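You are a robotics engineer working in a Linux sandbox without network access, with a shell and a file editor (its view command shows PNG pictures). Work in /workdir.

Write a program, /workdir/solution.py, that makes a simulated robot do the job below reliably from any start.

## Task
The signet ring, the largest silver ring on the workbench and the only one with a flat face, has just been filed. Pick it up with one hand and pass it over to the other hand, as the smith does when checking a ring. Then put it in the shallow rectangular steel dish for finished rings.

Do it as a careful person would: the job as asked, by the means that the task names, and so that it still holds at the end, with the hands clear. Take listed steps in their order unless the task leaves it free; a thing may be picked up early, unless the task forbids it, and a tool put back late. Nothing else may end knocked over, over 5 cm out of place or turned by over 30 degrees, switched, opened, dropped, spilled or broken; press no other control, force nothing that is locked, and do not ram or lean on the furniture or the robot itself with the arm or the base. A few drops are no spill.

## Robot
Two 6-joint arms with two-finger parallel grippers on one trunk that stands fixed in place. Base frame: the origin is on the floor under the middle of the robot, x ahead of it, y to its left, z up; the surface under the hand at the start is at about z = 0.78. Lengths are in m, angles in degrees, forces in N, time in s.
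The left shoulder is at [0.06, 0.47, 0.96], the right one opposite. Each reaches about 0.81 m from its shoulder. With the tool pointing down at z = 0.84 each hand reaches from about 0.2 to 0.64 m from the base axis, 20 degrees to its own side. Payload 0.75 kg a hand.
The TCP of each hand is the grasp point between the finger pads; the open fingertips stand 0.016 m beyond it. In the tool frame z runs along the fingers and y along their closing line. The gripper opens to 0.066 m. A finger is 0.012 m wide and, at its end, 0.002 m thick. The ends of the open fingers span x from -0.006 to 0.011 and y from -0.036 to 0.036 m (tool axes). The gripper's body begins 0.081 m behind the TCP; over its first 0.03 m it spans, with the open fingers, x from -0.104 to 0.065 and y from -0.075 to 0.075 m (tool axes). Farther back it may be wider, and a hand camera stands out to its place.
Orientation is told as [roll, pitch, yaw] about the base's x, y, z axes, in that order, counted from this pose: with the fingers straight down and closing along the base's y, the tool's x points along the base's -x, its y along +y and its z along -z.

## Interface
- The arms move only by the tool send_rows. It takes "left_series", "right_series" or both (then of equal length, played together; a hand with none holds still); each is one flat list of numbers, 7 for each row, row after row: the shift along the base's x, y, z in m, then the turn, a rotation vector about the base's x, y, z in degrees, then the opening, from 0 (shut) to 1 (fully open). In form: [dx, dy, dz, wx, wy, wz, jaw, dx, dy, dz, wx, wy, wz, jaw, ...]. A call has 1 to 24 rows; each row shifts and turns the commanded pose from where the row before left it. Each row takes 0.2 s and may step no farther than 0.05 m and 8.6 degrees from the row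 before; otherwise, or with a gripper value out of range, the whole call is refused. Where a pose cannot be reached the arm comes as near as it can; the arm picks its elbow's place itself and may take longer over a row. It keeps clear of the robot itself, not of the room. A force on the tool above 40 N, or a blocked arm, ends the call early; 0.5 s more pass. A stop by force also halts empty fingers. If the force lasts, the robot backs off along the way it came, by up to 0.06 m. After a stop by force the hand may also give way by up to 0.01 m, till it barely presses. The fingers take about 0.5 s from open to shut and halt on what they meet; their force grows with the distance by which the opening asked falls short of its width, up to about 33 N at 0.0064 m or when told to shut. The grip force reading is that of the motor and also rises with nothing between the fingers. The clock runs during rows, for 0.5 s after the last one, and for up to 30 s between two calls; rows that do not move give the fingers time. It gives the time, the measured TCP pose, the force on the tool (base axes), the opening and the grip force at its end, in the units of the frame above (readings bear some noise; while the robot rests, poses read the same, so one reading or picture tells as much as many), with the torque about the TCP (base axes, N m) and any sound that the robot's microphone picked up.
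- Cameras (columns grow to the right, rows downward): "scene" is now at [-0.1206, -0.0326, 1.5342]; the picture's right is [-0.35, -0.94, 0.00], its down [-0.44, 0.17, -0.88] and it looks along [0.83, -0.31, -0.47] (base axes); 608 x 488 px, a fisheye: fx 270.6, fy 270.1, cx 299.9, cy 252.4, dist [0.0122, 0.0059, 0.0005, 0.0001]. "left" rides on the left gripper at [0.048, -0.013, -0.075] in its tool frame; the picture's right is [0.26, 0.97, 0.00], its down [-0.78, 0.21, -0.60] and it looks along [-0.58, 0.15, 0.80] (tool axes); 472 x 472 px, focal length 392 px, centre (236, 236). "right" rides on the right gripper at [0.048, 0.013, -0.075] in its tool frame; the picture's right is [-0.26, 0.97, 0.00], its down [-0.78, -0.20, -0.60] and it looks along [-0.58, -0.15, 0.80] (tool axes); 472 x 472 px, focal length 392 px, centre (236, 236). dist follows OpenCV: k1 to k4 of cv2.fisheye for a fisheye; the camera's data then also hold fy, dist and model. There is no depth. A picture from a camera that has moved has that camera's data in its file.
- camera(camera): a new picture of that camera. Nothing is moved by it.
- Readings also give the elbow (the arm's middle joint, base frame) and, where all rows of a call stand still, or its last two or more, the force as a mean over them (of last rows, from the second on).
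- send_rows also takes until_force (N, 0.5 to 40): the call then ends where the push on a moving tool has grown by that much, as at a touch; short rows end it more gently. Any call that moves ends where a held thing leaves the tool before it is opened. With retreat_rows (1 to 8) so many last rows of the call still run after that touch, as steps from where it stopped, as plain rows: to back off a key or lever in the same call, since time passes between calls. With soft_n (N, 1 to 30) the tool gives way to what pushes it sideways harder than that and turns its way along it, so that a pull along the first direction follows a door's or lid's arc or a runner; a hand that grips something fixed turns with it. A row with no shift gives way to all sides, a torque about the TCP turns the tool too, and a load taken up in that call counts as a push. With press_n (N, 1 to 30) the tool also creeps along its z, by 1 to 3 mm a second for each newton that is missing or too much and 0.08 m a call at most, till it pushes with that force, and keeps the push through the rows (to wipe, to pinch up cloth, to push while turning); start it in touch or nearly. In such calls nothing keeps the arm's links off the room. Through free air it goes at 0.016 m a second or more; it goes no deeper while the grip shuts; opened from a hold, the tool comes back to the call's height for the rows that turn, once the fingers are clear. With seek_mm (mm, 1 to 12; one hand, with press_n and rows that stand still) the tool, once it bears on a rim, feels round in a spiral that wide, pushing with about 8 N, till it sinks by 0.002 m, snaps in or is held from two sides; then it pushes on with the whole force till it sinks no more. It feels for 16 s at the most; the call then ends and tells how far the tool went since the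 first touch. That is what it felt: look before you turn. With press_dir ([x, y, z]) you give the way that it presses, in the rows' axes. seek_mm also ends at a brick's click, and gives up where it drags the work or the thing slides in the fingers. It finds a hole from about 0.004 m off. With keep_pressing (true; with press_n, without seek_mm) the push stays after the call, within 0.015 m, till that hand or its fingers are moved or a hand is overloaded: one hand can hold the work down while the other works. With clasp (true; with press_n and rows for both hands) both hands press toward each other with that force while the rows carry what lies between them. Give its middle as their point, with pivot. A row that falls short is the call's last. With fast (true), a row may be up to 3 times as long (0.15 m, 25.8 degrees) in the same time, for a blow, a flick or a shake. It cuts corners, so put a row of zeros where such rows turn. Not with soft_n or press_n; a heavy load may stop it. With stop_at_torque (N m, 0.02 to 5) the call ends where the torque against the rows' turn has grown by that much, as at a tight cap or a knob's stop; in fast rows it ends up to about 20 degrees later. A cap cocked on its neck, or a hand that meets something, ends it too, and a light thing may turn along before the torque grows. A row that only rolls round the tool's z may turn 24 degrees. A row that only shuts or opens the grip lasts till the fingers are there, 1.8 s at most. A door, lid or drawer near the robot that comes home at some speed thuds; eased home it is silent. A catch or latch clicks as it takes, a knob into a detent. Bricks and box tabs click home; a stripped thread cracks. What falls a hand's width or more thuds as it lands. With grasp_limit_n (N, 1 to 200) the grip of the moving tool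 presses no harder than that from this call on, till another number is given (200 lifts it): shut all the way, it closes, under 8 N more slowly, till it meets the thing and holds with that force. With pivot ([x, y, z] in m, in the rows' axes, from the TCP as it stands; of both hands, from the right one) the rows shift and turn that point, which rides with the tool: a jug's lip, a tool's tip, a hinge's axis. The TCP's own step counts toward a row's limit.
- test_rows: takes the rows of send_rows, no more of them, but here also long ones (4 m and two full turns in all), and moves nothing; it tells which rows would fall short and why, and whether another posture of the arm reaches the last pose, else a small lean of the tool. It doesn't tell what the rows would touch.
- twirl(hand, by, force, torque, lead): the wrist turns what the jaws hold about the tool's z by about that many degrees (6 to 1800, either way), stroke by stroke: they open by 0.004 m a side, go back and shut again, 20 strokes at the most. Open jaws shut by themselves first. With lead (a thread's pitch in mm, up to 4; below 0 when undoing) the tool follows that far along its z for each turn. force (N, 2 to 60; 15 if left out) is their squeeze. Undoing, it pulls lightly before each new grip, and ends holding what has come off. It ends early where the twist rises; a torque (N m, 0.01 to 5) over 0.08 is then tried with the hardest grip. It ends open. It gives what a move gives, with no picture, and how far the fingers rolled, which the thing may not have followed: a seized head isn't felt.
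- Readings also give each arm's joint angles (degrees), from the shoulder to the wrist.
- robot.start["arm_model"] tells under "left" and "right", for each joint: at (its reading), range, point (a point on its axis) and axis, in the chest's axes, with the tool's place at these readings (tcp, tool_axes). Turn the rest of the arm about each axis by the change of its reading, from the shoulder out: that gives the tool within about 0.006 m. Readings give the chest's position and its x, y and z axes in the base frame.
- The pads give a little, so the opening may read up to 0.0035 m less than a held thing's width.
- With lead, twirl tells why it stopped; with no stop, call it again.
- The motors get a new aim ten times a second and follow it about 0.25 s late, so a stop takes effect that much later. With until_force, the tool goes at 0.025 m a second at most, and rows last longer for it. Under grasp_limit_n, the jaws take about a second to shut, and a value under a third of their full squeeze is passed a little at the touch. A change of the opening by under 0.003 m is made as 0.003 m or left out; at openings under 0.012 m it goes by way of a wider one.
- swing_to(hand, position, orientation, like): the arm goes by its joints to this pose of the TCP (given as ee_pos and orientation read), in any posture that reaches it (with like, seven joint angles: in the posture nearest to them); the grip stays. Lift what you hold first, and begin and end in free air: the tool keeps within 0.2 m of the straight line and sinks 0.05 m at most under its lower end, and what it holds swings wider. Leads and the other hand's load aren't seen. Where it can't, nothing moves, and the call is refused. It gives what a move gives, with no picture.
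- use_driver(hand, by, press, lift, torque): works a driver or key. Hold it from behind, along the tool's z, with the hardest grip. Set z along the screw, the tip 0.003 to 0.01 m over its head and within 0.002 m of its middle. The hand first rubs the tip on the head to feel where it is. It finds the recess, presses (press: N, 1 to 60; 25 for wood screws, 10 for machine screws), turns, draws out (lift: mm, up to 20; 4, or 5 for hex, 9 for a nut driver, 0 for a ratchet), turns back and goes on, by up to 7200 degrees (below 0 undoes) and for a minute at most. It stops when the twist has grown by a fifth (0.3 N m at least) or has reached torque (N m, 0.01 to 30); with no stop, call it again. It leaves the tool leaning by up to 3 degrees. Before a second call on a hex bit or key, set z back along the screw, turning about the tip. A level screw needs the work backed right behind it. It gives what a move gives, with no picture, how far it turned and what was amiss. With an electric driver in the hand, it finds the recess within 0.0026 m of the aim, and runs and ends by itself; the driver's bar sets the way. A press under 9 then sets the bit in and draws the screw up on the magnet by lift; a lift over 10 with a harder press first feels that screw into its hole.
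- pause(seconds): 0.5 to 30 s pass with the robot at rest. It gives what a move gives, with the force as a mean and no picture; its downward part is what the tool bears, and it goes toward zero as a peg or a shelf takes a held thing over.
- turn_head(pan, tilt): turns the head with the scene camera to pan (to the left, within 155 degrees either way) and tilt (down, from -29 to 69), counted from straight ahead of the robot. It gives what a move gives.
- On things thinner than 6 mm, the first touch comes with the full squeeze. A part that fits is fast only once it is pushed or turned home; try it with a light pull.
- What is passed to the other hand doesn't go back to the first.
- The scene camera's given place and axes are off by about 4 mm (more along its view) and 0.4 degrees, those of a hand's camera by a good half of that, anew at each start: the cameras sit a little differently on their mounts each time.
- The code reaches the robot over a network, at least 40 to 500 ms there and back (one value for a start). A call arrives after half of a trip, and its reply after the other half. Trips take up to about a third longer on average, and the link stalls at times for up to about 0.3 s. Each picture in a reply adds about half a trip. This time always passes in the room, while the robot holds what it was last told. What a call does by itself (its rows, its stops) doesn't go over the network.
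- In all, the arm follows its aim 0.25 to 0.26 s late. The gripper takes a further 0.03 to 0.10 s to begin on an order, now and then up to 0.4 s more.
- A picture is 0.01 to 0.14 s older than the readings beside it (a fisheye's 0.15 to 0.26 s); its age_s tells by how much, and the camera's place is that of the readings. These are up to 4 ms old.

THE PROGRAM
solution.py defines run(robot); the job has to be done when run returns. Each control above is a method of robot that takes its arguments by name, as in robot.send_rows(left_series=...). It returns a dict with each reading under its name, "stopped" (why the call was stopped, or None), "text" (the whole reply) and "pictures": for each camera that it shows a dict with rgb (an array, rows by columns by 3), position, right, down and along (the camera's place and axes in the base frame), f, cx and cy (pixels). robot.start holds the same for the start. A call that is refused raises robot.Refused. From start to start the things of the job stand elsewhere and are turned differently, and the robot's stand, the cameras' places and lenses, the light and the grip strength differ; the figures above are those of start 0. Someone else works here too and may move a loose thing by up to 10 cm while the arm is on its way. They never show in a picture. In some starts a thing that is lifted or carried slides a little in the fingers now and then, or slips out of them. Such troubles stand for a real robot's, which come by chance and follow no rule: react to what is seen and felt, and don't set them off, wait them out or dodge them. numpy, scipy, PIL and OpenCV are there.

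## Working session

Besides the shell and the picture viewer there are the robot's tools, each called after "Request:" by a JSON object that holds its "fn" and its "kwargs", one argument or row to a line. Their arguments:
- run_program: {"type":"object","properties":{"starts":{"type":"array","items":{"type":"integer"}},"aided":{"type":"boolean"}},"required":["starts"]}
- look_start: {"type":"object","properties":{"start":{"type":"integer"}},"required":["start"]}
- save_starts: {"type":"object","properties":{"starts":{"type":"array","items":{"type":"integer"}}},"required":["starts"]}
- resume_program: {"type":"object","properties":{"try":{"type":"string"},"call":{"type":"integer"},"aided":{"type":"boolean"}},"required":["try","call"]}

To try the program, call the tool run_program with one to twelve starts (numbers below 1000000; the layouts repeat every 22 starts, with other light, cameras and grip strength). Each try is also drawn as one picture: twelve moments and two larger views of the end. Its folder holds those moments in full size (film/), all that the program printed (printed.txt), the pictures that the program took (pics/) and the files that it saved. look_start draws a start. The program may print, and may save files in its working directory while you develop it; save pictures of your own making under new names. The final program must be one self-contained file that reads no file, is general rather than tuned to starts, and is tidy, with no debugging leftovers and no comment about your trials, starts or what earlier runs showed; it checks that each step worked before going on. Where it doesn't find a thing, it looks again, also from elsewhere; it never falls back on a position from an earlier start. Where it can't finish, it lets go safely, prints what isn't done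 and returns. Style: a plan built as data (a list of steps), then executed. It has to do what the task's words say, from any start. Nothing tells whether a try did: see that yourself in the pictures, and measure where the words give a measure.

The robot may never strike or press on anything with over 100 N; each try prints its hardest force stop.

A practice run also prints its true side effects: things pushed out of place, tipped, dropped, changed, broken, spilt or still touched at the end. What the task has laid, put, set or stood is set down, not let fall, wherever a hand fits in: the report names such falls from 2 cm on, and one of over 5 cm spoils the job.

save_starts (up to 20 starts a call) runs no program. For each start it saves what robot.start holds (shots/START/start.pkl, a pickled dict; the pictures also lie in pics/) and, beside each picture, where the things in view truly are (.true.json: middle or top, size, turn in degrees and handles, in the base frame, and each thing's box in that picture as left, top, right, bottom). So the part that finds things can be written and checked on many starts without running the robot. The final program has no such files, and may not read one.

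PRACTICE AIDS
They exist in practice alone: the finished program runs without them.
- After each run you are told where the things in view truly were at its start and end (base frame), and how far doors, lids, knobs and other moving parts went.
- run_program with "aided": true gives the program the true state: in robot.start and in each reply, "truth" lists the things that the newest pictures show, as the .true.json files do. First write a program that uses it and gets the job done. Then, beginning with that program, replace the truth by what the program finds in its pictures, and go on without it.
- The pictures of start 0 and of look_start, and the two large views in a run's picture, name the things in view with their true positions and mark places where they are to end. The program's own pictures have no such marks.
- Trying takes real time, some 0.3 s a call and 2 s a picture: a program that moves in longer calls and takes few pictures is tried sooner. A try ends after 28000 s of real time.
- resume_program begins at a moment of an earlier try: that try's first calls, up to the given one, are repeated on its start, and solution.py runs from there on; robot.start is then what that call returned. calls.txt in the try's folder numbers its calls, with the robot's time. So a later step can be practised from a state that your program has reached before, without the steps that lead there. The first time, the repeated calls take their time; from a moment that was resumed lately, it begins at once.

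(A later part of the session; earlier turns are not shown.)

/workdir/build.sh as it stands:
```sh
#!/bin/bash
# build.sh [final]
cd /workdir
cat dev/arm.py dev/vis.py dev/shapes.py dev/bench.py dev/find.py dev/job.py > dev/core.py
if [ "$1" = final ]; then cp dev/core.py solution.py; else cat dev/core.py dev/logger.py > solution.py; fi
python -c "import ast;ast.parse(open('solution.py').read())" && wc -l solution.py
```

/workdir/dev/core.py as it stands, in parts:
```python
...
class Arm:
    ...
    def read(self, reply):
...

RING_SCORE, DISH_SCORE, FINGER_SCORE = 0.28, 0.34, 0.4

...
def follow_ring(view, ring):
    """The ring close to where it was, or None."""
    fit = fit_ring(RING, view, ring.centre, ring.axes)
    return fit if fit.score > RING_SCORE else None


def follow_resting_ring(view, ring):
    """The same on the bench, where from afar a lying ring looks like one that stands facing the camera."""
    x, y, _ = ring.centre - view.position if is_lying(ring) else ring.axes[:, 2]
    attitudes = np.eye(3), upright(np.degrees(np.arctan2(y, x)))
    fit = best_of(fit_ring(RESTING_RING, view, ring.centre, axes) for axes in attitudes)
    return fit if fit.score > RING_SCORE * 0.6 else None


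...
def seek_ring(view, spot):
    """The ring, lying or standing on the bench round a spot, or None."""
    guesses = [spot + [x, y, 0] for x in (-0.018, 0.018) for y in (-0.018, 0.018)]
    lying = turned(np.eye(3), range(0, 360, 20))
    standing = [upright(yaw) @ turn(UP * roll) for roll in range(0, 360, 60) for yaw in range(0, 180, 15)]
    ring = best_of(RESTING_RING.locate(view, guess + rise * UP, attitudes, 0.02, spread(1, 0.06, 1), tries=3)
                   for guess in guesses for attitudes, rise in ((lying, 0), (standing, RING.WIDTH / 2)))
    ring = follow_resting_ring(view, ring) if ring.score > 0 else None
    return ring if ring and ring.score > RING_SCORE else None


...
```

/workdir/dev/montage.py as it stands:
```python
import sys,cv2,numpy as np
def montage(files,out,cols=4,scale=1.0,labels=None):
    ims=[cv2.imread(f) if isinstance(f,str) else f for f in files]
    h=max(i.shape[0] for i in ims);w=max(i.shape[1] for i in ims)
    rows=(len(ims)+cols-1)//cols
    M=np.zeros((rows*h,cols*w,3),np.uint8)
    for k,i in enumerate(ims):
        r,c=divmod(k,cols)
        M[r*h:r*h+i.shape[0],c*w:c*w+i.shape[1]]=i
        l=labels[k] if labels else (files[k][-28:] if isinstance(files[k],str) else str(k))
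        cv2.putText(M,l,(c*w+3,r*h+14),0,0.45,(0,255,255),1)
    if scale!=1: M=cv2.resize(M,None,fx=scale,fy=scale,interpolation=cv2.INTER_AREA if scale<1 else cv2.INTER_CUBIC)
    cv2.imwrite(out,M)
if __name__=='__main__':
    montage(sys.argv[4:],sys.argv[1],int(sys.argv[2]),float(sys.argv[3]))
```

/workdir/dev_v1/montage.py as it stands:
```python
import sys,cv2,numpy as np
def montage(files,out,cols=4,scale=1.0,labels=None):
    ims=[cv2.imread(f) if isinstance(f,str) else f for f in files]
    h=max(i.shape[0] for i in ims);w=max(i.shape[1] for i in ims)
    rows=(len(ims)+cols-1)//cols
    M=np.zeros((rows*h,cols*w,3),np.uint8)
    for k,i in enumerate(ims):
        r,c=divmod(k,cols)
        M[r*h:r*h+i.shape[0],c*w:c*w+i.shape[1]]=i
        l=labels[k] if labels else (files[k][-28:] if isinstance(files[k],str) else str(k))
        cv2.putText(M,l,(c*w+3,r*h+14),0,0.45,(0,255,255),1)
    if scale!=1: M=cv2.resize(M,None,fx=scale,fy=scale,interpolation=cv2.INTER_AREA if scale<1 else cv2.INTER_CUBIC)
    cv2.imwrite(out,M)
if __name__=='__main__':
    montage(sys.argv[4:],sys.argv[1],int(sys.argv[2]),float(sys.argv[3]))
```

```bash
cd /workdir && cat dev/job.py; cat dev/logger.py
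```

```text
# ---------------------------------------------------------------- the hands

OPENING = 0.044                          # with which a hand goes for the ring
BY_ITS_ENDS = 0.017                      # fingers that close farther have the ring by its ends, not across its band
HAND_HULL = np.vstack([Fingers(OPENING).section(side, back) for side in (-1, 1) for back in spread(0.03, 0.005, 6)]
                      + [[0.061, y, z] for y in spread(0, 0.015, 5) for z in (-0.085, -0.105, -0.125)])
RING_LOOKOUT, DISH_LOOKOUT = np.array([0.025, 0, -0.11]), np.array([0.02, 0, -0.13])
PICK_WAY = [([0.005, 0, -0.055], 0.006), ([0, 0, -0.025], 0.004), ([0, 0, 0], 0.003)]
TAKE_WAY = [([0.005, 0, -0.05], 0.006), ([0, 0, -0.025], 0.003), ([0, 0, 0], 0.0025)]
PLACE_WAY = [([0, 0, -0.07], 0.01), ([-0.008, 0, -0.035], 0.008)]


class Hand(Arm):
    """An arm with its gripper and camera."""

    def __init__(self, robot, side):
        super().__init__(robot, side)
        camera = View(robot.start["pictures"][side])
        self.lens, self.lens_axes = (camera.position - self.position) @ self.rotation, camera.axes @ self.rotation
        self.lens_error = np.zeros(3)
        self.outward = np.sign(self.shoulder[1])
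        self.ring = None                 # the ring's pose in the tool frame while it is held

    def picture(self):
        view = View(self.robot.camera(camera=self.side)["pictures"][self.side])
        self.rotation = Rotation.from_matrix(view.axes.T @ self.lens_axes).as_matrix()
        self.position = view.position - self.rotation @ self.lens
        view.position += self.rotation @ self.lens_error
        return view

    def look(self, past_ring=True):
        """A picture without the hand's own fingers and, unless told otherwise, without what they hold."""
        view, fingers = self.picture(), Fingers(self.width)
        for side in (-1, 1):
            corners = np.vstack([fingers.section(side, back) for back in (0.0, 0.07)])
            view.hide(self.position + corners @ self.rotation.T)
        if past_ring and self.ring:
            view.hide(self.position + self.load() @ self.rotation.T)
        return view

    def calibrate(self):
        """Find how the camera sits on its mount from where it sees the fingertips."""
        view = self.picture()
        tips = Fingers(self.width).locate(view, self.position, [self.rotation], 0.01, spread(1, 0.025, 2))
        if tips.score > FINGER_SCORE:
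            self.lens_error += (self.position - tips.centre) @ self.rotation
        return tips.score > FINGER_SCORE

    def holds(self):
        """Whether the fingers, told afresh to shut, still have the ring between them."""
        if self.ring:
            self.grip(0.0)
            if not 0.005 < self.width < 0.031:
                self.release()
        return self.ring is not None

    def shut_on(self, ring):
        """Close by stages, since a polished ring shoots out of fingers that snap shut; they centre and square it."""
        for opening in (0.029, 0.019, 0.008):
            self.grip(opening)
            if self.width > opening + 0.002:
                break
        self.note(ring)
        bore = self.ring.axes[:, 2]
        squared = unit(bore * ([0, 1, 0] if self.width < BY_ITS_ENDS else [1, 0, 1]))
        twist, _ = Rotation.align_vectors([squared], [bore])
        self.ring = Sighting(ring.score, self.ring.centre * [1, 0, 1], twist.as_matrix() @ self.ring.axes)
        return self.holds()

    def release(self, opening=OPENING):
        self.grip(opening)
        self.ring = None

    def note(self, ring):
        self.ring = Sighting(ring.score, (ring.centre - self.position) @ self.rotation, self.rotation.T @ ring.axes)

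    def held(self):
        """The held ring's pose in the base frame."""
        return Sighting(self.ring.score, self.position + self.rotation @ self.ring.centre, self.rotation @ self.ring.axes)

    def load(self):
        """Points round the held ring, in the tool frame."""
        return self.ring.centre + RING.HULL @ self.ring.axes.T

    def check_hold(self):
        """See how the ring now sits between the fingers; False if it is gone."""
        if not self.holds():
            return False
        view = self.look(past_ring=False)
        ring = follow_own_ring(view, self.held(), self.rotation[:, 1])
        if ring:
            self.note(ring)
        return True

    def back_off(self, distance, rise=0.0):
        return self.move(self.position - distance * self.rotation[:, 2] + rise * UP, self.rotation)

    def travel(self, position, axes):
        """Go to a pose in free air, by way of the parking place where there is no straight way."""
        if self.route(position, axes, 0.035) is None:
            self.park()
        return self.settle(position, axes, 0.006, 0.035, tries=2)

    def hover(self, spot, lookout):
        """Hold the camera over a spot; False if that is out of reach."""
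        axes = self.lean_for(spot, lookout)
        if axes is None:
            return False
        if self.position[2] < BENCH + 0.04:
            self.back_off(0.0, 0.04)
        return self.travel(spot + axes @ lookout, axes)

    def park(self):
        """Go aside, out of the scene camera's view of the bench."""
        place = np.array([0.40, self.shoulder[1], BENCH + 0.15])
        if np.linalg.norm(self.position - place) < 0.03:
            return True
        if self.position[2] < BENCH + 0.07:
            self.back_off(0.06, 0.03)
        if self.ring is None:
            self.jaw = OPENING / FULL_OPENING
        return self.move(place, self.leaning(place, LEAST_TILT), 0.04)

    def close_in(self, axes, thing, goal, follow, way):
        """Steer by the camera toward the goal that a thing sets; gives the thing as last seen, or None.

        The way lists offsets from the goal in the tool frame, each with the error that is allowed there.
        """
        for offset, allowed in way:
            stride, centres = max(0.006, np.linalg.norm(offset) / 4), []
            for _ in range(4):
                if not self.settle(goal(thing) + axes @ offset, axes, allowed / 2, stride, tries=3):
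                    return None
                thing = follow(self.look(), thing)
                if thing is None:
                    return None
                centres.append(thing.centre)
                thing = thing._replace(centre=np.median(centres, axis=0))
                error = np.linalg.norm(goal(thing) + axes @ offset - self.position)
                if error < allowed:
                    break
            if error > 2 * allowed:
                return None
        return thing

    def picking_place(self, ring, axes):
        """Where the fingertips go for a ring on the bench: past its middle, but clear of the bench."""
        beyond = 0.0135 * axes[:, 2] * LEVEL - 0.001 * UP if is_lying(ring) else 0.004 * axes[:, 2]
        return self.within_reach(ring.centre + beyond, axes)

    def picking_axes(self, ring, dish):
        """Tool axes that keep the hand off the dish and square to a standing ring, turned aside least.

        The hand leans far for a ring that faces it, so as to be nearly along the bore as with a lying one.
        """
        wall, bore, options = dish.centre + DISH.WALL @ dish.axes.T, ring.axes[:, 2], []
        for yaw in spread(0, 15, 3):
            closing = self.leaning(ring.centre, 0, yaw)[:, 1]
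            across, facing = abs(bore @ closing), abs(bore @ np.cross(closing, UP))
            axes = self.lean_for(ring.centre, yaw=yaw, least=MOST_TILT if facing > 0.5 else LEAST_TILT)
            if axes is not None:
                room = cdist(self.picking_place(ring, axes) + HAND_HULL @ axes.T, wall).min()
                options.append((abs(yaw) / 200 + across * facing - min(room, 0.008) / 0.008, axes))
        return min(options, key=lambda option: option[0])[1] if options else self.rotation

    def pick(self, ring, dish):
        """Take the ring off the bench, starting afresh if from close by it rests otherwise than it seemed to."""
        for afresh in (False, True):
            if afresh:
                self.back_off(0.05)
            axes, lying = self.picking_axes(ring, dish), is_lying(ring)
            ring = self.close_in(axes, ring, lambda seen: self.picking_place(seen, axes), follow_resting_ring, PICK_WAY)
            if ring is None or is_lying(ring) == lying:
                break
        if ring is None or not self.shut_on(ring):
            return False
        return self.settle(self.position + 0.05 * UP, axes, 0.02, 0.012, tries=1) and self.check_hold()

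    def setting_place(self, point, axes):
        """Where the fingertips are when the held ring is over a point and it, or a fingertip, touches down there."""
        lowest = (np.vstack([self.load(), Fingers(self.width).section(1, 0.0)]) @ axes[2]).min()
        return self.within_reach(point - (axes @ self.ring.centre) * LEVEL - lowest * UP, axes)

    def set_down(self, point, axes):
        if not self.settle(self.setting_place(point, axes), axes, 0.002, 0.006, tries=2) or not self.holds():
            return False
        self.release(self.width + 0.012)
        self.back_off(0.0, 0.04)
        return True


# ---------------------------------------------------------------- the job

FREE_BENCH = np.array([0.47, 0.0, BENCH])
MEETING = FREE_BENCH + 0.14 * UP
REACH = 0.75                             # from the shoulder, over the bench


class Job:
    """The steps of the job; each tells whether it worked."""

    def __init__(self, robot):
        self.robot = robot
        self.hands = [Hand(robot, "left"), Hand(robot, "right")]
        self.giver, self.taker = self.hands
        self.first_scene = self.dish = None
        self.misses = 0                  # searches in a row that found nothing

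    def get_ready(self):
        self.robot.turn_head(pan=0, tilt=45)
        return all([hand.park() and hand.calibrate() for hand in self.hands])

    def survey(self, height):
        """A map of the bench from the scene camera, with both hands out of the way."""
        self.withdraw()
        self.robot.pause(seconds=0.5)
        view = View(self.robot.camera(camera="scene")["pictures"]["scene"])
        self.first_scene = self.first_scene or view
        return BenchMap(view, BENCH + height)

    def sweep(self, height):
        """Spots all over the bench, once a search has missed."""
        rows = enumerate(spread(0.52, 0.08, 2) if self.misses else [])
        return [np.array([x, y, BENCH + height]) for row, x in rows for y in spread(0, 0.08 * (-1) ** row, 4)]

    def dish_spots(self):
        if self.dish:
            yield self.dish.centre
        yield from self.survey(DISH.HEIGHT).dish_spots() + self.sweep(DISH.HEIGHT)

    def ring_spots(self):
        height = RING.WIDTH / 2
        likely = self.survey(height).ring_spots(BenchMap(self.first_scene, BENCH + height))
        return likely + [np.r_[self.dish.centre[:2], BENCH + height]] + self.sweep(height)

    def search(self, spots, hands, lookout, seek):
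        """Look over spot after spot, with the first of these hands that reaches it or else the nearest.

        Gives the hand and what it found, or None for both.
        """
        for spot in spots:
            hand = min(hands, key=lambda hand: max(hand.distance(spot), REACH))
            if hand.distance(spot) > REACH + 0.03:
                continue
            for other in self.hands:
                if other is not hand:
                    other.park()
            thing = seek(hand.look(), spot) if hand.hover(spot, lookout) else None
            if thing:
                self.misses = 0
                return hand, thing
        self.misses += 1
        return None, None

    def find_dish(self):
        """The hand that reaches the dish will be the second one."""
        hand, self.dish = self.search(self.dish_spots(), [self.taker, self.giver], DISH_LOOKOUT, seek_dish)
        if hand is self.giver:
            self.giver, self.taker = self.taker, self.giver
        return self.dish is not None

    def fetch(self, hands):
        """Pick the ring up from the bench with the first of these hands that reaches it; True if one has it."""
        finder, ring = self.search(self.ring_spots(), hands, RING_LOOKOUT, seek_ring)
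        hand = ring and next((hand for hand in hands if hand.lean_for(ring.centre) is not None), None)
        if hand and hand is not finder:
            _, ring = self.search([ring.centre], [hand], RING_LOOKOUT, seek_ring)
        return bool(hand and ring) and hand.lean_for(ring.centre) is not None and hand.pick(ring, self.dish)

    def lay_down(self, hand):
        """Put the ring on the free bench between the arms."""
        return hand.hover(FREE_BENCH, RING_LOOKOUT) and hand.set_down(FREE_BENCH, hand.rotation)

    def pick_up(self):
        """Have the ring in the first hand; if only the other reaches it, that one shifts it nearer."""
        if not self.giver.holds() and self.fetch([self.giver, self.taker]) and self.taker.holds():
            self.lay_down(self.taker)
            self.fetch([self.giver])
        return self.giver.holds()

    def hold_out(self):
        """Turn the ring's open side toward the other hand, the fingers above and below it."""
        giver = self.giver
        bore = giver.ring.axes[:, 2]
        bend = np.degrees(np.arctan(bore[0] / bore[2])) if giver.width > BY_ITS_ENDS else 0
        along = turn(UP * giver.outward * np.clip(bend, -50, 50) / 2) @ [0, -giver.outward, 0]
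        closing = -giver.outward * UP
        axes = np.column_stack([np.cross(closing, along), closing, along])
        place = MEETING + [0.12 * min(along[0], 0), 0, 0]      # nearer, for wrists that reach round from beyond it
        return giver.travel(place, axes) and giver.check_hold()

    def take(self):
        """Close the other hand on the ring, its fingers crosswise between those of the first."""
        giver, taker = self.giver, self.taker
        ring = giver.held()
        facing = ring.axes[:, 2] if giver.width > BY_ITS_ENDS else giver.rotation[:, 2]
        facing = unit(facing * LEVEL) * np.sign(facing[1]) * giver.outward
        closing = np.cross(facing, UP)
        axes = turn(-closing * LEAST_TILT) @ np.column_stack([UP, closing, facing])
        if not taker.travel(ring.centre + axes @ [0.015, 0, -0.095], axes):
            return False
        ring = seek_offered_ring(taker.look(), ring)
        ring = ring and taker.close_in(axes, ring, lambda seen: seen.centre + 0.005 * axes[:, 2], follow_ring, TAKE_WAY)
        if ring and taker.shut_on(ring) and taker.width > BY_ITS_ENDS:
            return True
        taker.release()
        taker.back_off(0.09)
        return False

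    def let_go(self):
        """Open the first hand and see that the second has the ring alone."""
        self.giver.release()
        passed = self.taker.holds()
        self.giver.back_off(0.08)
        return passed

    def keep(self):
        """Have the ring in the second hand, which picks it up again if it has lost it."""
        return self.taker.holds() or self.fetch([self.taker])

    def over_dish(self):
        """Carry the ring to the dish, looking for that again if it has been moved."""
        spots = takewhile(lambda spot: self.taker.width > 0.005, self.dish_spots())
        _, dish = self.search(spots, [self.taker], DISH_LOOKOUT, seek_dish)
        self.dish = dish or self.dish
        return dish is not None and self.taker.check_hold()

    def set_in_dish(self):
        taker = self.taker
        axes = taker.lean_for(self.dish.centre - DISH.DEPTH * UP)
        if axes is None:
            return False
        dish = taker.close_in(axes, self.dish, lambda seen: taker.setting_place(seen.centre - DISH.DEPTH * UP, axes),
                              follow_dish, PLACE_WAY)
        if dish is None or not taker.check_hold():
            return False
        self.dish = dish
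        return taker.set_down(dish.centre - DISH.DEPTH * UP, axes)

    def see_in_dish(self):
        taker = self.taker
        taker.grip(OPENING)
        for lookout in (RING_LOOKOUT, RING_LOOKOUT + [-0.015, 0.015, 0.02]):
            taker.hover(self.dish.centre, lookout)
            view = taker.look()
            dish = seek_dish(view, self.dish.centre)
            ring = dish and seek_ring(view, dish.centre - (DISH.DEPTH - RING.WIDTH / 2) * UP)
            if ring and lies_in(dish, ring.centre):
                return True
        return False

    def withdraw(self):
        return all([hand.park() for hand in self.hands])

    def give_up(self):
        """Lay the ring down, if a hand has it, and clear both hands."""
        for hand in sorted(self.hands, key=lambda hand: hand.ring is not None):
            if hand.holds():
                self.lay_down(hand)
            hand.park()


Step = namedtuple("Step", "name action back_to")
PLAN = [
    Step("get ready", Job.get_ready, "get ready"),
    Step("find the dish", Job.find_dish, "find the dish"),
    Step("pick up the ring", Job.pick_up, "pick up the ring"),
    Step("hold the ring out", Job.hold_out, "pick up the ring"),
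    Step("take it with the other hand", Job.take, "pick up the ring"),
    Step("let go with the first hand", Job.let_go, "pick up the ring"),
    Step("have it in the second hand", Job.keep, "have it in the second hand"),
    Step("carry it to the dish", Job.over_dish, "have it in the second hand"),
    Step("set it in the dish", Job.set_in_dish, "have it in the second hand"),
    Step("see it lie in the dish", Job.see_in_dish, "have it in the second hand"),
    Step("withdraw", Job.withdraw, "withdraw"),
]
TRIES_A_STEP, MISSES_ALLOWED = 6, 2


def run(robot):
    job, names = Job(robot), [step.name for step in PLAN]
    index, failures = 0, Counter()
    while index < len(PLAN):
        step = PLAN[index]
        if step.action(job):
            index += 1
            continue
        failures[step.name] += 1
        if failures[step.name] == TRIES_A_STEP or job.misses > MISSES_ALLOWED:
            job.give_up()
            print("Not done:", ", ".join(names[index:]))
            return
        print(f"Could not {step.name}; going back to '{step.back_to}'.")
        index = names.index(step.back_to)
    print("The ring has been passed over and lies in the dish.")

# ---- development wrapper ----
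import pickle as _pickle, sys as _sys
DROPS={'hold the ring out':2,'carry it to the dish':2}
class _Log:
    def __init__(s,robot):
        s._r=robot; s.start=robot.start; s.Refused=robot.Refused; s.log=[('start',{},robot.start)]; s.tag=''; s.fits=[]; s.txt=[]; s.known={}
    def __getattr__(s,name):
        f=getattr(s._r,name)
        def g(**k):
            rep=f(**k); s.log.append((name+':'+s.tag,k,rep))
            for t in rep.get('truth',[]): s.known[t['name']]=t
            if rep.get('stopped') or 'out of reach' in rep.get('text','') or 'short' in rep.get('text',''): s.say('   !! '+str(rep.get('stopped'))+' | '+rep['text'][:300].replace('\n',' '))
            if 'sound' in rep.get('text','') : s.say('   ~~ '+rep['text'][rep['text'].index('sound'):][:100].replace('\n',' '))
            return rep
        return g
    def say(s,t): s.txt.append(f'{len(s.log)-1:3d} {t}')
_run=run
def run(robot):
    np.set_printoptions(precision=1,suppress=True,linewidth=200)
    r=_Log(robot); G=globals(); undo=[]; best=[None]
    if 'left' not in r.start.get('pictures',{}):
        r.start=dict(r.start); r.start['pictures']={c:robot.camera(camera=c)['pictures'][c] for c in ('left','right')}
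        r.log[0]=('start',{},r.start)
    def patch(o,n,f):
        old=o[n] if isinstance(o,dict) else getattr(o,n); undo.append((o,n,old))
        o.__setitem__(n,f(old)) if isinstance(o,dict) else setattr(o,n,f(old))
    def loc(old):
        def g(self,*a,**k):
            f=old(self,*a,**k)
            if best[0] is None or f.score>best[0][0].score: best[0]=(f,type(self).__name__.replace('Resting',''))
            return f
        return g
    patch(Shape,'locate',loc); depth=[0]
    def finder(name):
        def mk(old):
            def g(view,prior,*a):
                if not depth[0]: best[0]=None
                depth[0]+=1; o=old(view,prior,*a); depth[0]-=1
                if depth[0]==0:
                    f,sh=best[0]; f=o or f; p=prior.centre if isinstance(prior,Sighting) else prior
                    r.fits.append((len(r.log)-1,r.tag,name,sh,view.position.copy(),np.packbits(view.hidden>0),tuple(f),tuple(prior),o is not None))
                    t=r.known.get({'Ring':'polished signet ring','Dish':'steel dish'}[sh])
                    r.say(f'   {name} {f.score:.2f} at {f.centre*1e3} moved {(f.centre-p)*1e3} axis {f.axes[:,2]*57.3}'+(f" true {t['centre']} tilt {t['tilt']}" if t else '')+('' if o else ' NONE'))
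                return o
            return g
        patch(G,name,mk)
    for n in [n for n in G if n.startswith(('follow_','seek_'))]: finder(n)
    def wrap(cls,name,fmt):
        def mk(f):
            def g(self,*a,**k):
                o=f(self,*a,**k); r.say(fmt(self,a,o)); return o
            return g
        patch(cls,name,mk)
    wrap(Arm,'move',lambda s,a,o:f'   move {s.side[0]} to {np.array(a[0])*1e3} err {(s.position-a[0])*1e3} tilt {np.degrees(np.arccos(-a[1][2,2])):.0f} {"" if o else "FAIL"} w {s.width*1e3:.1f}')
    wrap(Arm,'grip',lambda s,a,o:f'   grip {s.side[0]} {a[0]:.3f} -> {s.width*1e3:.1f}')
    wrap(Hand,'note',lambda s,a,o:f'   in {s.side[0]} hand {s.ring.centre*1e3} axis {s.ring.axes[:,2]*57.3}')
    wrap(Hand,'calibrate',lambda s,a,o:f'   lens {o} {s.lens_error*1e3}')
    drops=dict(DROPS); rng=np.random.default_rng(int(abs(r.start['left_ee_pos'][0]+r.start['right_ee_pos'][1])*1e6))
    def tagged(st):
        def g(job):
            r.tag=st.name; r.say('== '+st.name); o=st.action(job)
            if o and drops.get(st.name,0)>0:
                drops[st.name]-=1; h=job.giver if job.giver.ring else job.taker
                if st.name=='hold the ring out': h.move(h.position+[rng.uniform(-.05,.08),rng.uniform(0,.1)*h.outward,-.02],h.rotation)
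                else: h.move(h.position+np.r_[rng.uniform(-.04,.08),rng.uniform(-.04,.04),0],h.rotation)
                r.say('== DROP'); h.grip(0.04); h.grip(0.0); o=False
            if not o: r.say('== FAILED '+st.name)
            return o
        return st._replace(action=g)
    keep=PLAN[:]; PLAN[:]=[tagged(s) for s in PLAN]
    try: _run(r)
    finally:
        PLAN[:]=keep
        for o,n,old in undo[::-1]: o.__setitem__(n,old) if isinstance(o,dict) else setattr(o,n,old)
        _pickle.dump(r.log,open('log.pkl','wb')); _pickle.dump(r.fits,open('fits.pkl','wb')); open('o.txt','w').write('\n'.join(r.txt)+'\n')
```

```bash
cd /workdir && python - <<'E'
p='dev/find.py'; s=open(p).read()
s=s.replace("RING_SCORE, DISH_SCORE, FINGER_SCORE = 0.28, 0.34, 0.4","FOUND_SCORE, HELD_SCORE, KEPT_SCORE = 0.345, 0.28, 0.23     # least fits: a thing found anew, in a hand, seen again\nDISH_SCORE, FINGER_SCORE = 0.34, 0.4")
s=s.replace("return fit if fit.score > RING_SCORE * 0.6 else None","return fit if fit.score > KEPT_SCORE else None")
s=s.replace("return ring if ring and ring.score > RING_SCORE else None","return ring if ring and ring.score > FOUND_SCORE else None")
s=s.replace("fit.score > RING_SCORE","fit.score > HELD_SCORE")
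open(p,'w').write(s)
E
grep -n "RING_SCORE" dev/*.py | grep -v core.py; ./build.sh; cat dev/brief.py
```

```text
dev/t1.py:5:cv2.setNumThreads(1); RING_SCORE=-1
dev/y1.py:6:RING_SCORE=DISH_SCORE=-1
1145 solution.py
import sys,re,glob
for d in sys.argv[1:]:
    L=open(d+'/o.txt').read().split('\n');sc={};out=[];st=''
    for l in L:
        m=re.match(r'\s*(\d+)\s+(\w+) (-?\d\.\d\d) at',l)
        if '== ' in l and 'FAILED' not in l: st=l.split('== ')[1].split()[0]
        if m: sc.setdefault('own' if 'own' in m[2] else st,[]).append(m[3][2:]+('!' if 'NONE' in l else ''))
        if 'FAIL' in l or '!!' in l or '~~' in l: out.append(re.sub(r'\s+',' ',l)[:90])
        if ' in l hand' in l or ' in r hand' in l:
            x=[float(t) for t in re.findall(r'-?\d+\.\d*',l.split('hand')[1])];sc.setdefault('in',[]).append(f'{l.split()[2]}({x[0]:.0f} {x[2]:.0f} {abs(x[3]):.0f})')
    print('#',d[5:],L[-2].split()[0],'|',' '.join(k+':'+','.join(v) for k,v in sc.items()))
    for o in out: print('    ',o)
```

Request:
{"fn": "run_program", "kwargs": {
  "starts": [25,27,28,29],
  "aided": true
}}

```text
start 25: the program ran to its end; ended at 482 s after 216 calls; force stops 0; side effects: none; picture: runs/026_start25/film.png
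truly, at the start (base frame, m): polished signet ring middle [0.448, -0.066, 0.786], turned -167.0 degrees; steel dish middle [0.594, -0.172, 0.789], turned 30.0 degrees
truly, at the end (base frame, m): polished signet ring middle [0.597, -0.173, 0.79], turned -175.0 degrees; steel dish middle [0.591, -0.172, 0.789], turned 29.0 degrees; white rinse bowl middle [0.625, 0.455, 0.805], turned 90.0 degrees; ultrasonic bath cord middle [0.657, 0.62, 0.796]; polishing mop middle [0.73, -0.533, 0.888], turned to -0.0 degrees (shut 0.0, open 360.0); bath lid middle [0.781, 0.54, 0.908], turned to -0.0 degrees (shut 0.0, open 105.0); bench polisher middle [0.73, -0.67, 0.859], turned 90.0 degrees; scale middle [0.725, 0.31, 0.789], turned 90.0 degrees; ultrasonic bath middle [0.78, 0.54, 0.842], turned 90.0 degrees; fine emery stick middle [0.796, -0.45, 0.783], turned 91.0 degrees; pink plastic bowl middle [0.745, -0.235, 0.8], turned 90.0 degrees
truly, parts that move: bath lid turns from 0 (shut) to 105 (open) degrees: -0 at the start, -0 to -0 on the way, -0 at the end; polishing mop turns from 0 (shut) to 360 (open) degrees: -0 at the start, -0 to -0 on the way, -0 at the end; flat-nose pliers handle turns from 0 (shut) to 28 (open) degrees: 0 at the start, 0 to 0 on the way, 0 at the end; tweezers arm turns from 0 (shut) to 4 (open) degrees: 0 at the start, 0 to 0 on the way, 0 at the end; round-nose pliers handle turns from 0 (shut) to 28 (open) degrees: 0 at the start, 0 to 0 on the way, 0 at the end
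Could not hold the ring out; going back to 'pick up the ring'.
Could not hold the ring out; going back to 'pick up the ring'.
Could not carry it to the dish; going back to 'have it in the second hand'.
Could not carry it to the dish; going back to 'have it in the second hand'.
The ring has been passed over and lies in the dish.

start 27: the program ran to its end; ended at 544 s after 237 calls; force stops 0; side effects: none; picture: runs/026_start27/film.png
truly, at the start (base frame, m): polished signet ring middle [0.637, 0.133, 0.786], turned 95.0 degrees; steel dish middle [0.597, -0.061, 0.789], turned 119.0 degrees
truly, at the end (base frame, m): polished signet ring middle [0.598, -0.058, 0.79], turned 47.0 degrees; steel dish middle [0.598, -0.06, 0.789], turned 119.0 degrees; bench polisher plug middle [0.63, -0.687, 0.885], turned -180.0 degrees; white rinse bowl middle [0.625, 0.655, 0.805], turned 90.0 degrees; bench polisher cord middle [0.657, -0.624, 0.796]; bench polisher middle [0.73, -0.47, 0.859], turned 90.0 degrees; polishing mop middle [0.73, -0.333, 0.888], turned to -0.0 degrees (shut 0.0, open 360.0); scale middle [0.725, 0.51, 0.789], turned 90.0 degrees
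truly, parts that move: round-nose pliers handle turns from 0 (shut) to 28 (open) degrees: 0 at the start, 0 to 0 on the way, 0 at the end; polishing mop turns from 0 (shut) to 360 (open) degrees: -0 at the start, -0 to -0 on the way, -0 at the end; flat-nose pliers handle turns from 0 (shut) to 28 (open) degrees: 0 at the start, 0 to 0 on the way, 0 at the end; tweezers arm turns from 0 (shut) to 4 (open) degrees: 0 at the start, 0 to 0 on the way, 0 at the end
Could not hold the ring out; going back to 'pick up the ring'.
Could not hold the ring out; going back to 'pick up the ring'.
Could not carry it to the dish; going back to 'have it in the second hand'.
Could not have it in the second hand; going back to 'have it in the second hand'.
Could not carry it to the dish; going back to 'have it in the second hand'.
The ring has been passed over and lies in the dish.

start 28: the program ran to its end; ended at 363 s after 183 calls; force stops 0; side effects: none; picture: runs/026_start28/film.png
truly, at the start (base frame, m): steel dish middle [0.598, -0.243, 0.789], turned 157.0 degrees; ultrasonic bath plug middle [0.63, 0.738, 0.885], turned 0.0 degrees; ultrasonic bath cord middle [0.657, 0.67, 0.796]; white rinse bowl middle [0.625, 0.505, 0.805], turned 90.0 degrees; pink plastic bowl middle [0.745, -0.185, 0.8], turned 90.0 degrees; borax cake middle [0.745, -0.185, 0.794], turned 90.0 degrees
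truly, at the end (base frame, m): polished signet ring middle [0.6, -0.243, 0.79], turned -32.0 degrees; steel dish middle [0.598, -0.243, 0.789], turned 157.0 degrees; white rinse bowl middle [0.625, 0.505, 0.805], turned 90.0 degrees; polishing mop middle [0.73, -0.483, 0.888], turned to -0.0 degrees (shut 0.0, open 360.0); ultrasonic bath plug middle [0.63, 0.738, 0.885], turned 0.0 degrees; ultrasonic bath cord middle [0.657, 0.67, 0.796]; bench polisher middle [0.73, -0.62, 0.859], turned 90.0 degrees; scale middle [0.725, 0.36, 0.789], turned 90.0 degrees; bath lid middle [0.781, 0.59, 0.908], turned to -0.0 degrees (shut 0.0, open 105.0); ultrasonic bath middle [0.78, 0.59, 0.842], turned 90.0 degrees; bench polisher cord middle [0.657, -0.774, 0.796]; bench polisher plug middle [0.63, -0.838, 0.885], turned -180.0 degrees; fine emery stick middle [0.796, -0.4, 0.783], turned 91.0 degrees
truly, parts that move: bath lid turns from 0 (shut) to 105 (open) degrees: -0 at the start, -0 to -0 on the way, -0 at the end; scale tare button slides from 0 (shut) to 2 (open) mm: -0 at the start, -0 to -0 on the way, -0 at the end; polishing mop turns from 0 (shut) to 360 (open) degrees: -0 at the start, -0 to -0 on the way, -0 at the end; flat-nose pliers handle turns from 0 (shut) to 28 (open) degrees: 0 at the start, 0 to 0 on the way, 0 at the end
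Could not hold the ring out; going back to 'pick up the ring'.
Could not hold the ring out; going back to 'pick up the ring'.
Could not carry it to the dish; going back to 'have it in the second hand'.
Could not carry it to the dish; going back to 'have it in the second hand'.
The ring has been passed over and lies in the dish.

start 29: the program ran to its end; ended at 1330 s after 321 calls; force stops 0; side effects: finished signet on the floor; picture: runs/026_start29/film.png
truly, at the start (base frame, m): polished signet ring middle [0.488, 0.121, 0.786], turned 62.0 degrees; steel dish middle [0.585, -0.03, 0.789], turned -132.0 degrees
truly, at the end (base frame, m): steel dish middle [0.585, -0.03, 0.789], turned -132.0 degrees; white rinse bowl middle [0.625, 0.455, 0.805], turned 90.0 degrees; ultrasonic bath plug middle [0.63, 0.688, 0.885], turned 0.0 degrees; ultrasonic bath cord middle [0.657, 0.62, 0.796]; polishing mop middle [0.73, -0.533, 0.888], turned to -0.0 degrees (shut 0.0, open 360.0); bath lid middle [0.781, 0.54, 0.908], turned to -0.0 degrees (shut 0.0, open 105.0); scale middle [0.725, 0.31, 0.789], turned 90.0 degrees; bench polisher middle [0.73, -0.67, 0.859], turned 90.0 degrees; ultrasonic bath middle [0.78, 0.54, 0.842], turned 90.0 degrees; fine emery stick middle [0.796, -0.45, 0.783], turned 91.0 degrees
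truly, parts that move: bath lid turns from 0 (shut) to 105 (open) degrees: -0 at the start, -0 to -0 on the way, -0 at the end; polishing mop turns from 0 (shut) to 360 (open) degrees: -0 at the start, -0 to -0 on the way, -0 at the end; round-nose pliers handle turns from 0 (shut) to 28 (open) degrees: 0 at the start, 0 to 0 on the way, 0 at the end; flat-nose pliers handle turns from 0 (shut) to 28 (open) degrees: 0 at the start, 0 to 0 on the way, 0 at the end; tweezers arm turns from 0 (shut) to 4 (open) degrees: 0 at the start, 0 to 0 on the way, 0 at the end; scale tare button slides from 0 (shut) to 2 (open) mm: -0 at the start, -0 to -0 on the way, -0 at the end
Could not pick up the ring; going back to 'pick up the ring'.
Could not hold the ring out; going back to 'pick up the ring'.
Could not pick up the ring; going back to 'pick up the ring'.
Could not pick up the ring; going back to 'pick up the ring'.
Not done: pick up the ring, hold the ring out, take it with the other hand, let go with the first hand, have it in the second hand, carry it to the dish, set it in the dish, see it lie in the dish, withdraw
```

```bash
cd /workdir && python dev/brief.py runs/026_* | cut -c1-900
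```

```text
# 026_start25 216 | find:71 pick:61,65,64,64,70,77,64,54,45,74,68,71,86,83,86 in:l(8 -6 31),l(8 -6 31),l(8 -6 31),l(6 -8 42),l(6 -8 43),l(6 -8 43),l(3 -4 22),l(3 -3 22),l(3 -3 22),r(1 -4 20),r(2 -4 20),r(8 -2 20),r(8 -1 20),r(8 -2 20),r(7 -3 24),r(7 -4 23),r(7 -3 23),r(7 -4 23) own:55,64,54,57,60,76,65,46,52,54,58,64 take:80,74,72,69,64,63 carry:61,59,59 have:69,68,63,64,96,84,85,84,90 set:45,44 see:67,74
      37 == FAILED hold the ring out
      69 == FAILED hold the ring out
     142 == FAILED carry it to the dish
     171 == FAILED carry it to the dish
# 026_start27 237 | find:87 pick:42,43,51,55,67,33!,11!,08!,35,46,51,48,46,36,35,34,43,44 in:l(6 -7 28),l(6 -6 27),l(6 -6 28),l(0 -3 40),l(-3 -3 37),l(-4 -1 37),l(6 -1 18),l(3 10 3),r(-1 -5 52),r(-2 -3 52),r(6 -2 25),r(6 -2 25),r(6 -2 25),r(6 -2 24),r(6 -2 25),r(6 -2 25),r(6 -2 25) own:30,57,29,33,24!,37,53,57,57,62,74,74 take:79,69,59,49,56,51,50 carry:80,81,79 have:69,04!,74,67,69,68,81,55,58,57,65 set:60,48 see:82,71
      39 == FAILED hold the ring out
      81 == FAILED hold the ring out
     156 == FAILED carry it to the dish
     167 == FAILED have it in the second hand
     198 == FAILED carry it to the dish
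# 026_start28 183 | find:68 pick:56,57,53,51,44,49,53,52,49,51,55 in:l(6 -4 25),l(4 -3 25),l(4 -2 25),l(6 -5 26),l(4 -5 25),l(4 -5 25),l(4 -5 25),r(0 -7 27),r(-3 -4 27),r(4 -3 24),r(3 -4 25),r(3 -2 28),r(7 -5 25),r(6 -6 25),r(6 -5 25),r(6 -5 25) own:44,53,37,52,57,82,73,80,65,75,54 take:82,62,66,50 carry:58,54,57 have:79,70,66,67,73,82,73,63,66 set:44,41 see:68,79
      41 == FAILED hold the ring out
      71 == FAILED hold the ring out
     106 == FAILED carry it to the dish
     139 == FAILED carry it to the dish
# 026_start29 321 | find:21!,80 pick:60,03!,60,55,50,53,49,22!,11!,06!,06!,19!,11!,19!,23!,07!,07!,10!,22!,07!,18!,14!,12!,07!,08!,06!,05!,08!,08!,09!,09!,09!,06!,10!,08!,08!,10!,08!,07!,07!,00!,09!,23!,13!,11!,05!,09!,10!,16!,15!,08!,10!,16!,20!,07!,10!,14!,16!,13!,12!,11!,17!,16!,18!,15!,14!,10!,09!,11!,11!,18!,23!,17!,11!,07!,09!,06!,07!,09!,08!,10!,07!,08!,08!,10!,10!,07!,10!,09!,08!,08!,04!,10!,18!,15!,11!,06!,10!,07!,14!,17!,09!,06!,19!,18!,04!,09!,12!,12!,11!,10!,09!,16!,18!,20!,11!,17! in:l(6 -2 23),l(10 -6 23) own:43
      22 == FAILED pick up the ring
      44 !! stopped in row 17 (left hand): the held thing left the tool; the commanded pose is 
      44 move l to [470. 0. 920.] err [-10.9 6.2 -11.9] tilt 90 FAIL w 0.0
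      44 == FAILED hold the ring out
      71 == FAILED pick up the ring
     197 == FAILED pick up the ring
     320 == FAILED pick up the ring
```

```bash
cd /workdir && cat dev/story.py; python dev/story.py 026_start29 0 110 | cut -c1-200
```

```text
# story.py run from to : compact log
import sys,re
for l in open(f'runs/{sys.argv[1]}/o.txt'):
    i=int(l.split()[0])
    if int(sys.argv[2])<=i<=int(sys.argv[3]):
        if ' move ' in l and 'FAIL' not in l and len(sys.argv)<5: continue
        if 'grip' in l and '0.029 ->' in l: continue
        l=re.sub(r'\s+',' ',l).replace('[ ','[').replace('follow_','f_').replace('resting_','r')
        l=re.sub(r'moved \[.*?\] ','',l); l=re.sub(r'(?<=\d\d)\.\d?(?=[ \]])','',l)
        print(l[:130])
 0 == get ready 
 3 lens True [-4.2 1.3 1.8] 
 5 lens True [3.3 0.1 -3.8] 
 5 == find the dish 
 9 seek_dish 0.21 at [584 293 793] axis [-1.3 -1.5 57] true [0.585, -0.03, 0.789] tilt 0 NONE 
 13 seek_dish 0.80 at [587 -28 794] axis [-1.8 1.4 57] true [0.585, -0.03, 0.789] tilt 0 
 13 == pick up the ring 
 19 seek_ring 0.60 at [490 113 782] axis [-2.3 -1.8 57] true [0.488, 0.121, 0.786] tilt 1 
 22 f_rring 0.03 at [493 113 791] axis [47 -31 3.6] true [0.467, 0.167, 0.786] tilt 1 NONE 
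 22 == FAILED pick up the ring 
 22 == pick up the ring 
 28 seek_ring 0.60 at [467 159 785] axis [-2.4 -1.6 57] true [0.467, 0.167, 0.786] tilt 1 
 30 f_rring 0.55 at [463 161 787] axis [-1.5 -4.6 57] true [0.467, 0.167, 0.786] tilt 1 
 32 f_rring 0.50 at [463 159 784] axis [-3.3 -1.5 57] true [0.467, 0.167, 0.786] tilt 1 
 34 f_rring 0.53 at [464 158 784] axis [-4. -0.2 57] true [0.467, 0.167, 0.786] tilt 1 
 36 f_rring 0.49 at [464 157 784] axis [-3.3 -1.6 57] true [0.467, 0.167, 0.786] tilt 1 
 38 grip l 0.019 -> 22 
 38 in l hand [6.5 -0.2 -2.5] axis [-23 -3.5 -52] 
 39 grip l 0.000 -> 22 
 41 grip l 0.000 -> 22 
 42 f_own_ring 0.43 at [461 161 835] axis [0.3 3.3 57] true [0.465, 0.168, 0.835] tilt 4 
 42 in l hand [9.9 -0.5 -6.5] axis [-22 3.1 -52] 
 43 grip l 0.000 -> 22 
 43 == hold the ring out 
 44 !! stopped in row 17 (left hand): the held thing left the tool; the commanded pose is now the measured one | t: 113 left_ee_po
 44 move l to [470 0. 920] err [-10 6.2 -11] tilt 90 FAIL w 0.0 
 44 == FAILED hold the ring out 
 44 == pick up the ring 
 45 grip l 0.000 -> 0.0 
 46 grip l 0.044 -> 44 
 52 seek_ring 0.22 at [626 -18 795] axis [2.1 -0.4 57] true [0.275, -0.202, 0.006] tilt 1 NONE 
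 56 seek_ring 0.11 at [526 58 781] axis [4.9 -3.8 57 ] true [0.275, -0.202, 0.006] tilt 1 NONE 
 59 seek_ring 0.06 at [365 357 791] axis [-45 34 -5.7] true [0.275, -0.202, 0.006] tilt 1 NONE 
 62 seek_ring 0.06 at [440 142 786] axis [-56 8.4 -1.9] true [0.275, -0.202, 0.006] tilt 1 NONE 
 65 seek_ring 0.19 at [722 156 792 ] axis [-11 55 -5.8] true [0.275, -0.202, 0.006] tilt 1 NONE 
 68 seek_ring 0.11 at [467 27 795 ] axis [-57 1.5 -4.4] true [0.275, -0.202, 0.006] tilt 1 NONE 
 71 seek_ring 0.19 at [622 -72 787] axis [4.6 -3.8 57 ] true [0.275, -0.202, 0.006] tilt 1 NONE 
 71 == FAILED pick up the ring 
 71 == pick up the ring 
 77 seek_ring 0.23 at [641 -5.6 782] axis [5.4 0.7 57 ] true [0.275, -0.202, 0.006] tilt 1 NONE 
 81 seek_ring 0.07 at [526 58 781] axis [4.8 -2.9 57 ] true [0.275, -0.202, 0.006] tilt 1 NONE 
 83 seek_ring 0.07 at [477 46 781] axis [5.6 0.2 57 ] true [0.275, -0.202, 0.006] tilt 1 NONE 
 86 seek_ring 0.10 at [427 354 783] axis [6.4 -2.4 56] true [0.275, -0.202, 0.006] tilt 1 NONE 
 89 seek_ring 0.22 at [725 155 789] axis [-13 55 -5.1] true [0.275, -0.202, 0.006] tilt 1 NONE 
 92 seek_ring 0.07 at [464 101 802] axis [-2.3 -5.1 57 ] true [0.275, -0.202, 0.006] tilt 1 NONE 
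 95 seek_ring 0.18 at [624 -75 784] axis [5. -3.3 57 ] true [0.275, -0.202, 0.006] tilt 1 NONE 
 98 seek_ring 0.14 at [429 -334 781] axis [2.9 -4.2 57] true [0.275, -0.202, 0.006] tilt 1 NONE 
100 seek_ring 0.12 at [370 -233 786] axis [4.1 1.6 57] true [0.275, -0.202, 0.006] tilt 1 NONE 
104 seek_ring 0.07 at [385 -183 785 ] axis [1.4 -3.2 57] true [0.275, -0.202, 0.006] tilt 1 NONE 
106 seek_ring 0.08 at [391 -57 789] axis [56 -5. 5.7] true [0.275, -0.202, 0.006] tilt 1 NONE 
108 seek_ring 0.06 at [346 19 805] axis [57 -5.4 -3. ] true [0.275, -0.202, 0.006] tilt 1 NONE 
110 seek_ring 0.05 at [337 103 793 ] axis [14 55 1.6] true [0.275, -0.202, 0.006] tilt 1 NONE 
```

```bash
cd /workdir && cat dev/showfit.py; python dev/showfit.py viz/a.png 3 220 026_start29:36,42 026_start28:36,38 2>&1 | tail -3; grep -l "held thing left" runs/*/o.txt; grep -h -B12 "held thing left" runs/01[3-9]*/o.txt runs/02[0-4]*/o.txt | grep -E "in . hand|==|!!" | cut -c1-150
```

```text
# showfit.py out cols crop(0=full) run:idx[,idx..] ...
exec(open('dev/core.py').read())
import pickle,sys
from montage import montage
ims=[];lab=[];crop=int(sys.argv[3])
for a in sys.argv[4:]:
    d,idx=a.split(':');log=pickle.load(open(f'runs/{d}/log.pkl','rb'));fits=pickle.load(open(f'runs/{d}/fits.pkl','rb'))
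    for i in map(int,idx.split(',')):
        n,k,r=log[i];p=r['pictures'][k['camera']];v=View(p);F=[f for f in fits if f[0]==i]
        im=np.ascontiguousarray(p['rgb'][:,:,::-1]);q=np.zeros((0,2));kk=1;sc=0
        if F:
            f=F[-1];v.position=f[4];sc,c,A=f[6];q=v.project(globals()[f[3].upper()].drawn(v,c,A)[::2,:3])
            if crop:
                u=v.project(c);im=cv2.getRectSubPix(im,(crop,crop),(float(u[0]),float(u[1])));q=q-u+(crop-1)/2;kk=400/crop
        im=np.clip(im*(100/max(np.median(im),60)),0,255).astype(np.uint8);im=cv2.resize(im,None,fx=kk,fy=kk,interpolation=cv2.INTER_CUBIC)
        for p in np.clip((q+0.5)*kk-0.5,-999,9999): cv2.circle(im,tuple(np.rint(p).astype(int)),1,(0,0,255),-1)
        ims.append(im);lab.append(f'{d} #{i} {sc:.2f}')
montage(ims,sys.argv[1],int(sys.argv[2]),1,lab)
    n,k,r=log[i];p=r['pictures'][k['camera']];v=View(p);F=[f for f in fits if f[0]==i]
                                 ~^^^^^^^^^^
KeyError: 'camera'
runs/020_start11/o.txt
runs/020_start16/o.txt
runs/025_start26/o.txt
runs/026_start29/o.txt
 64    in r hand [-0.2  0.1 -6. ] axis [20.5 -3.6 53.4]
 65 == let go with the first hand
 68 == have it in the second hand
 69 == carry it to the dish
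 73    !! stopped in row 3 (right hand): the held thing left the tool; the commanded pose is now the measured one | t: 139.5 left_ee_pos: [0.3997, 0.4
 38    in l hand [12.1  0.1 -3. ] axis [-36.1   2.3 -44.4]
 42    in l hand [10.4  1.8 -1.9] axis [-36.2   0.9 -44.4]
 42 == hold the ring out
 43    !! stopped in row 4 (left hand): the held thing left the tool; the commanded pose is now the measured one | t: 80.7 left_ee_pos: [0.6653, 0.161
```

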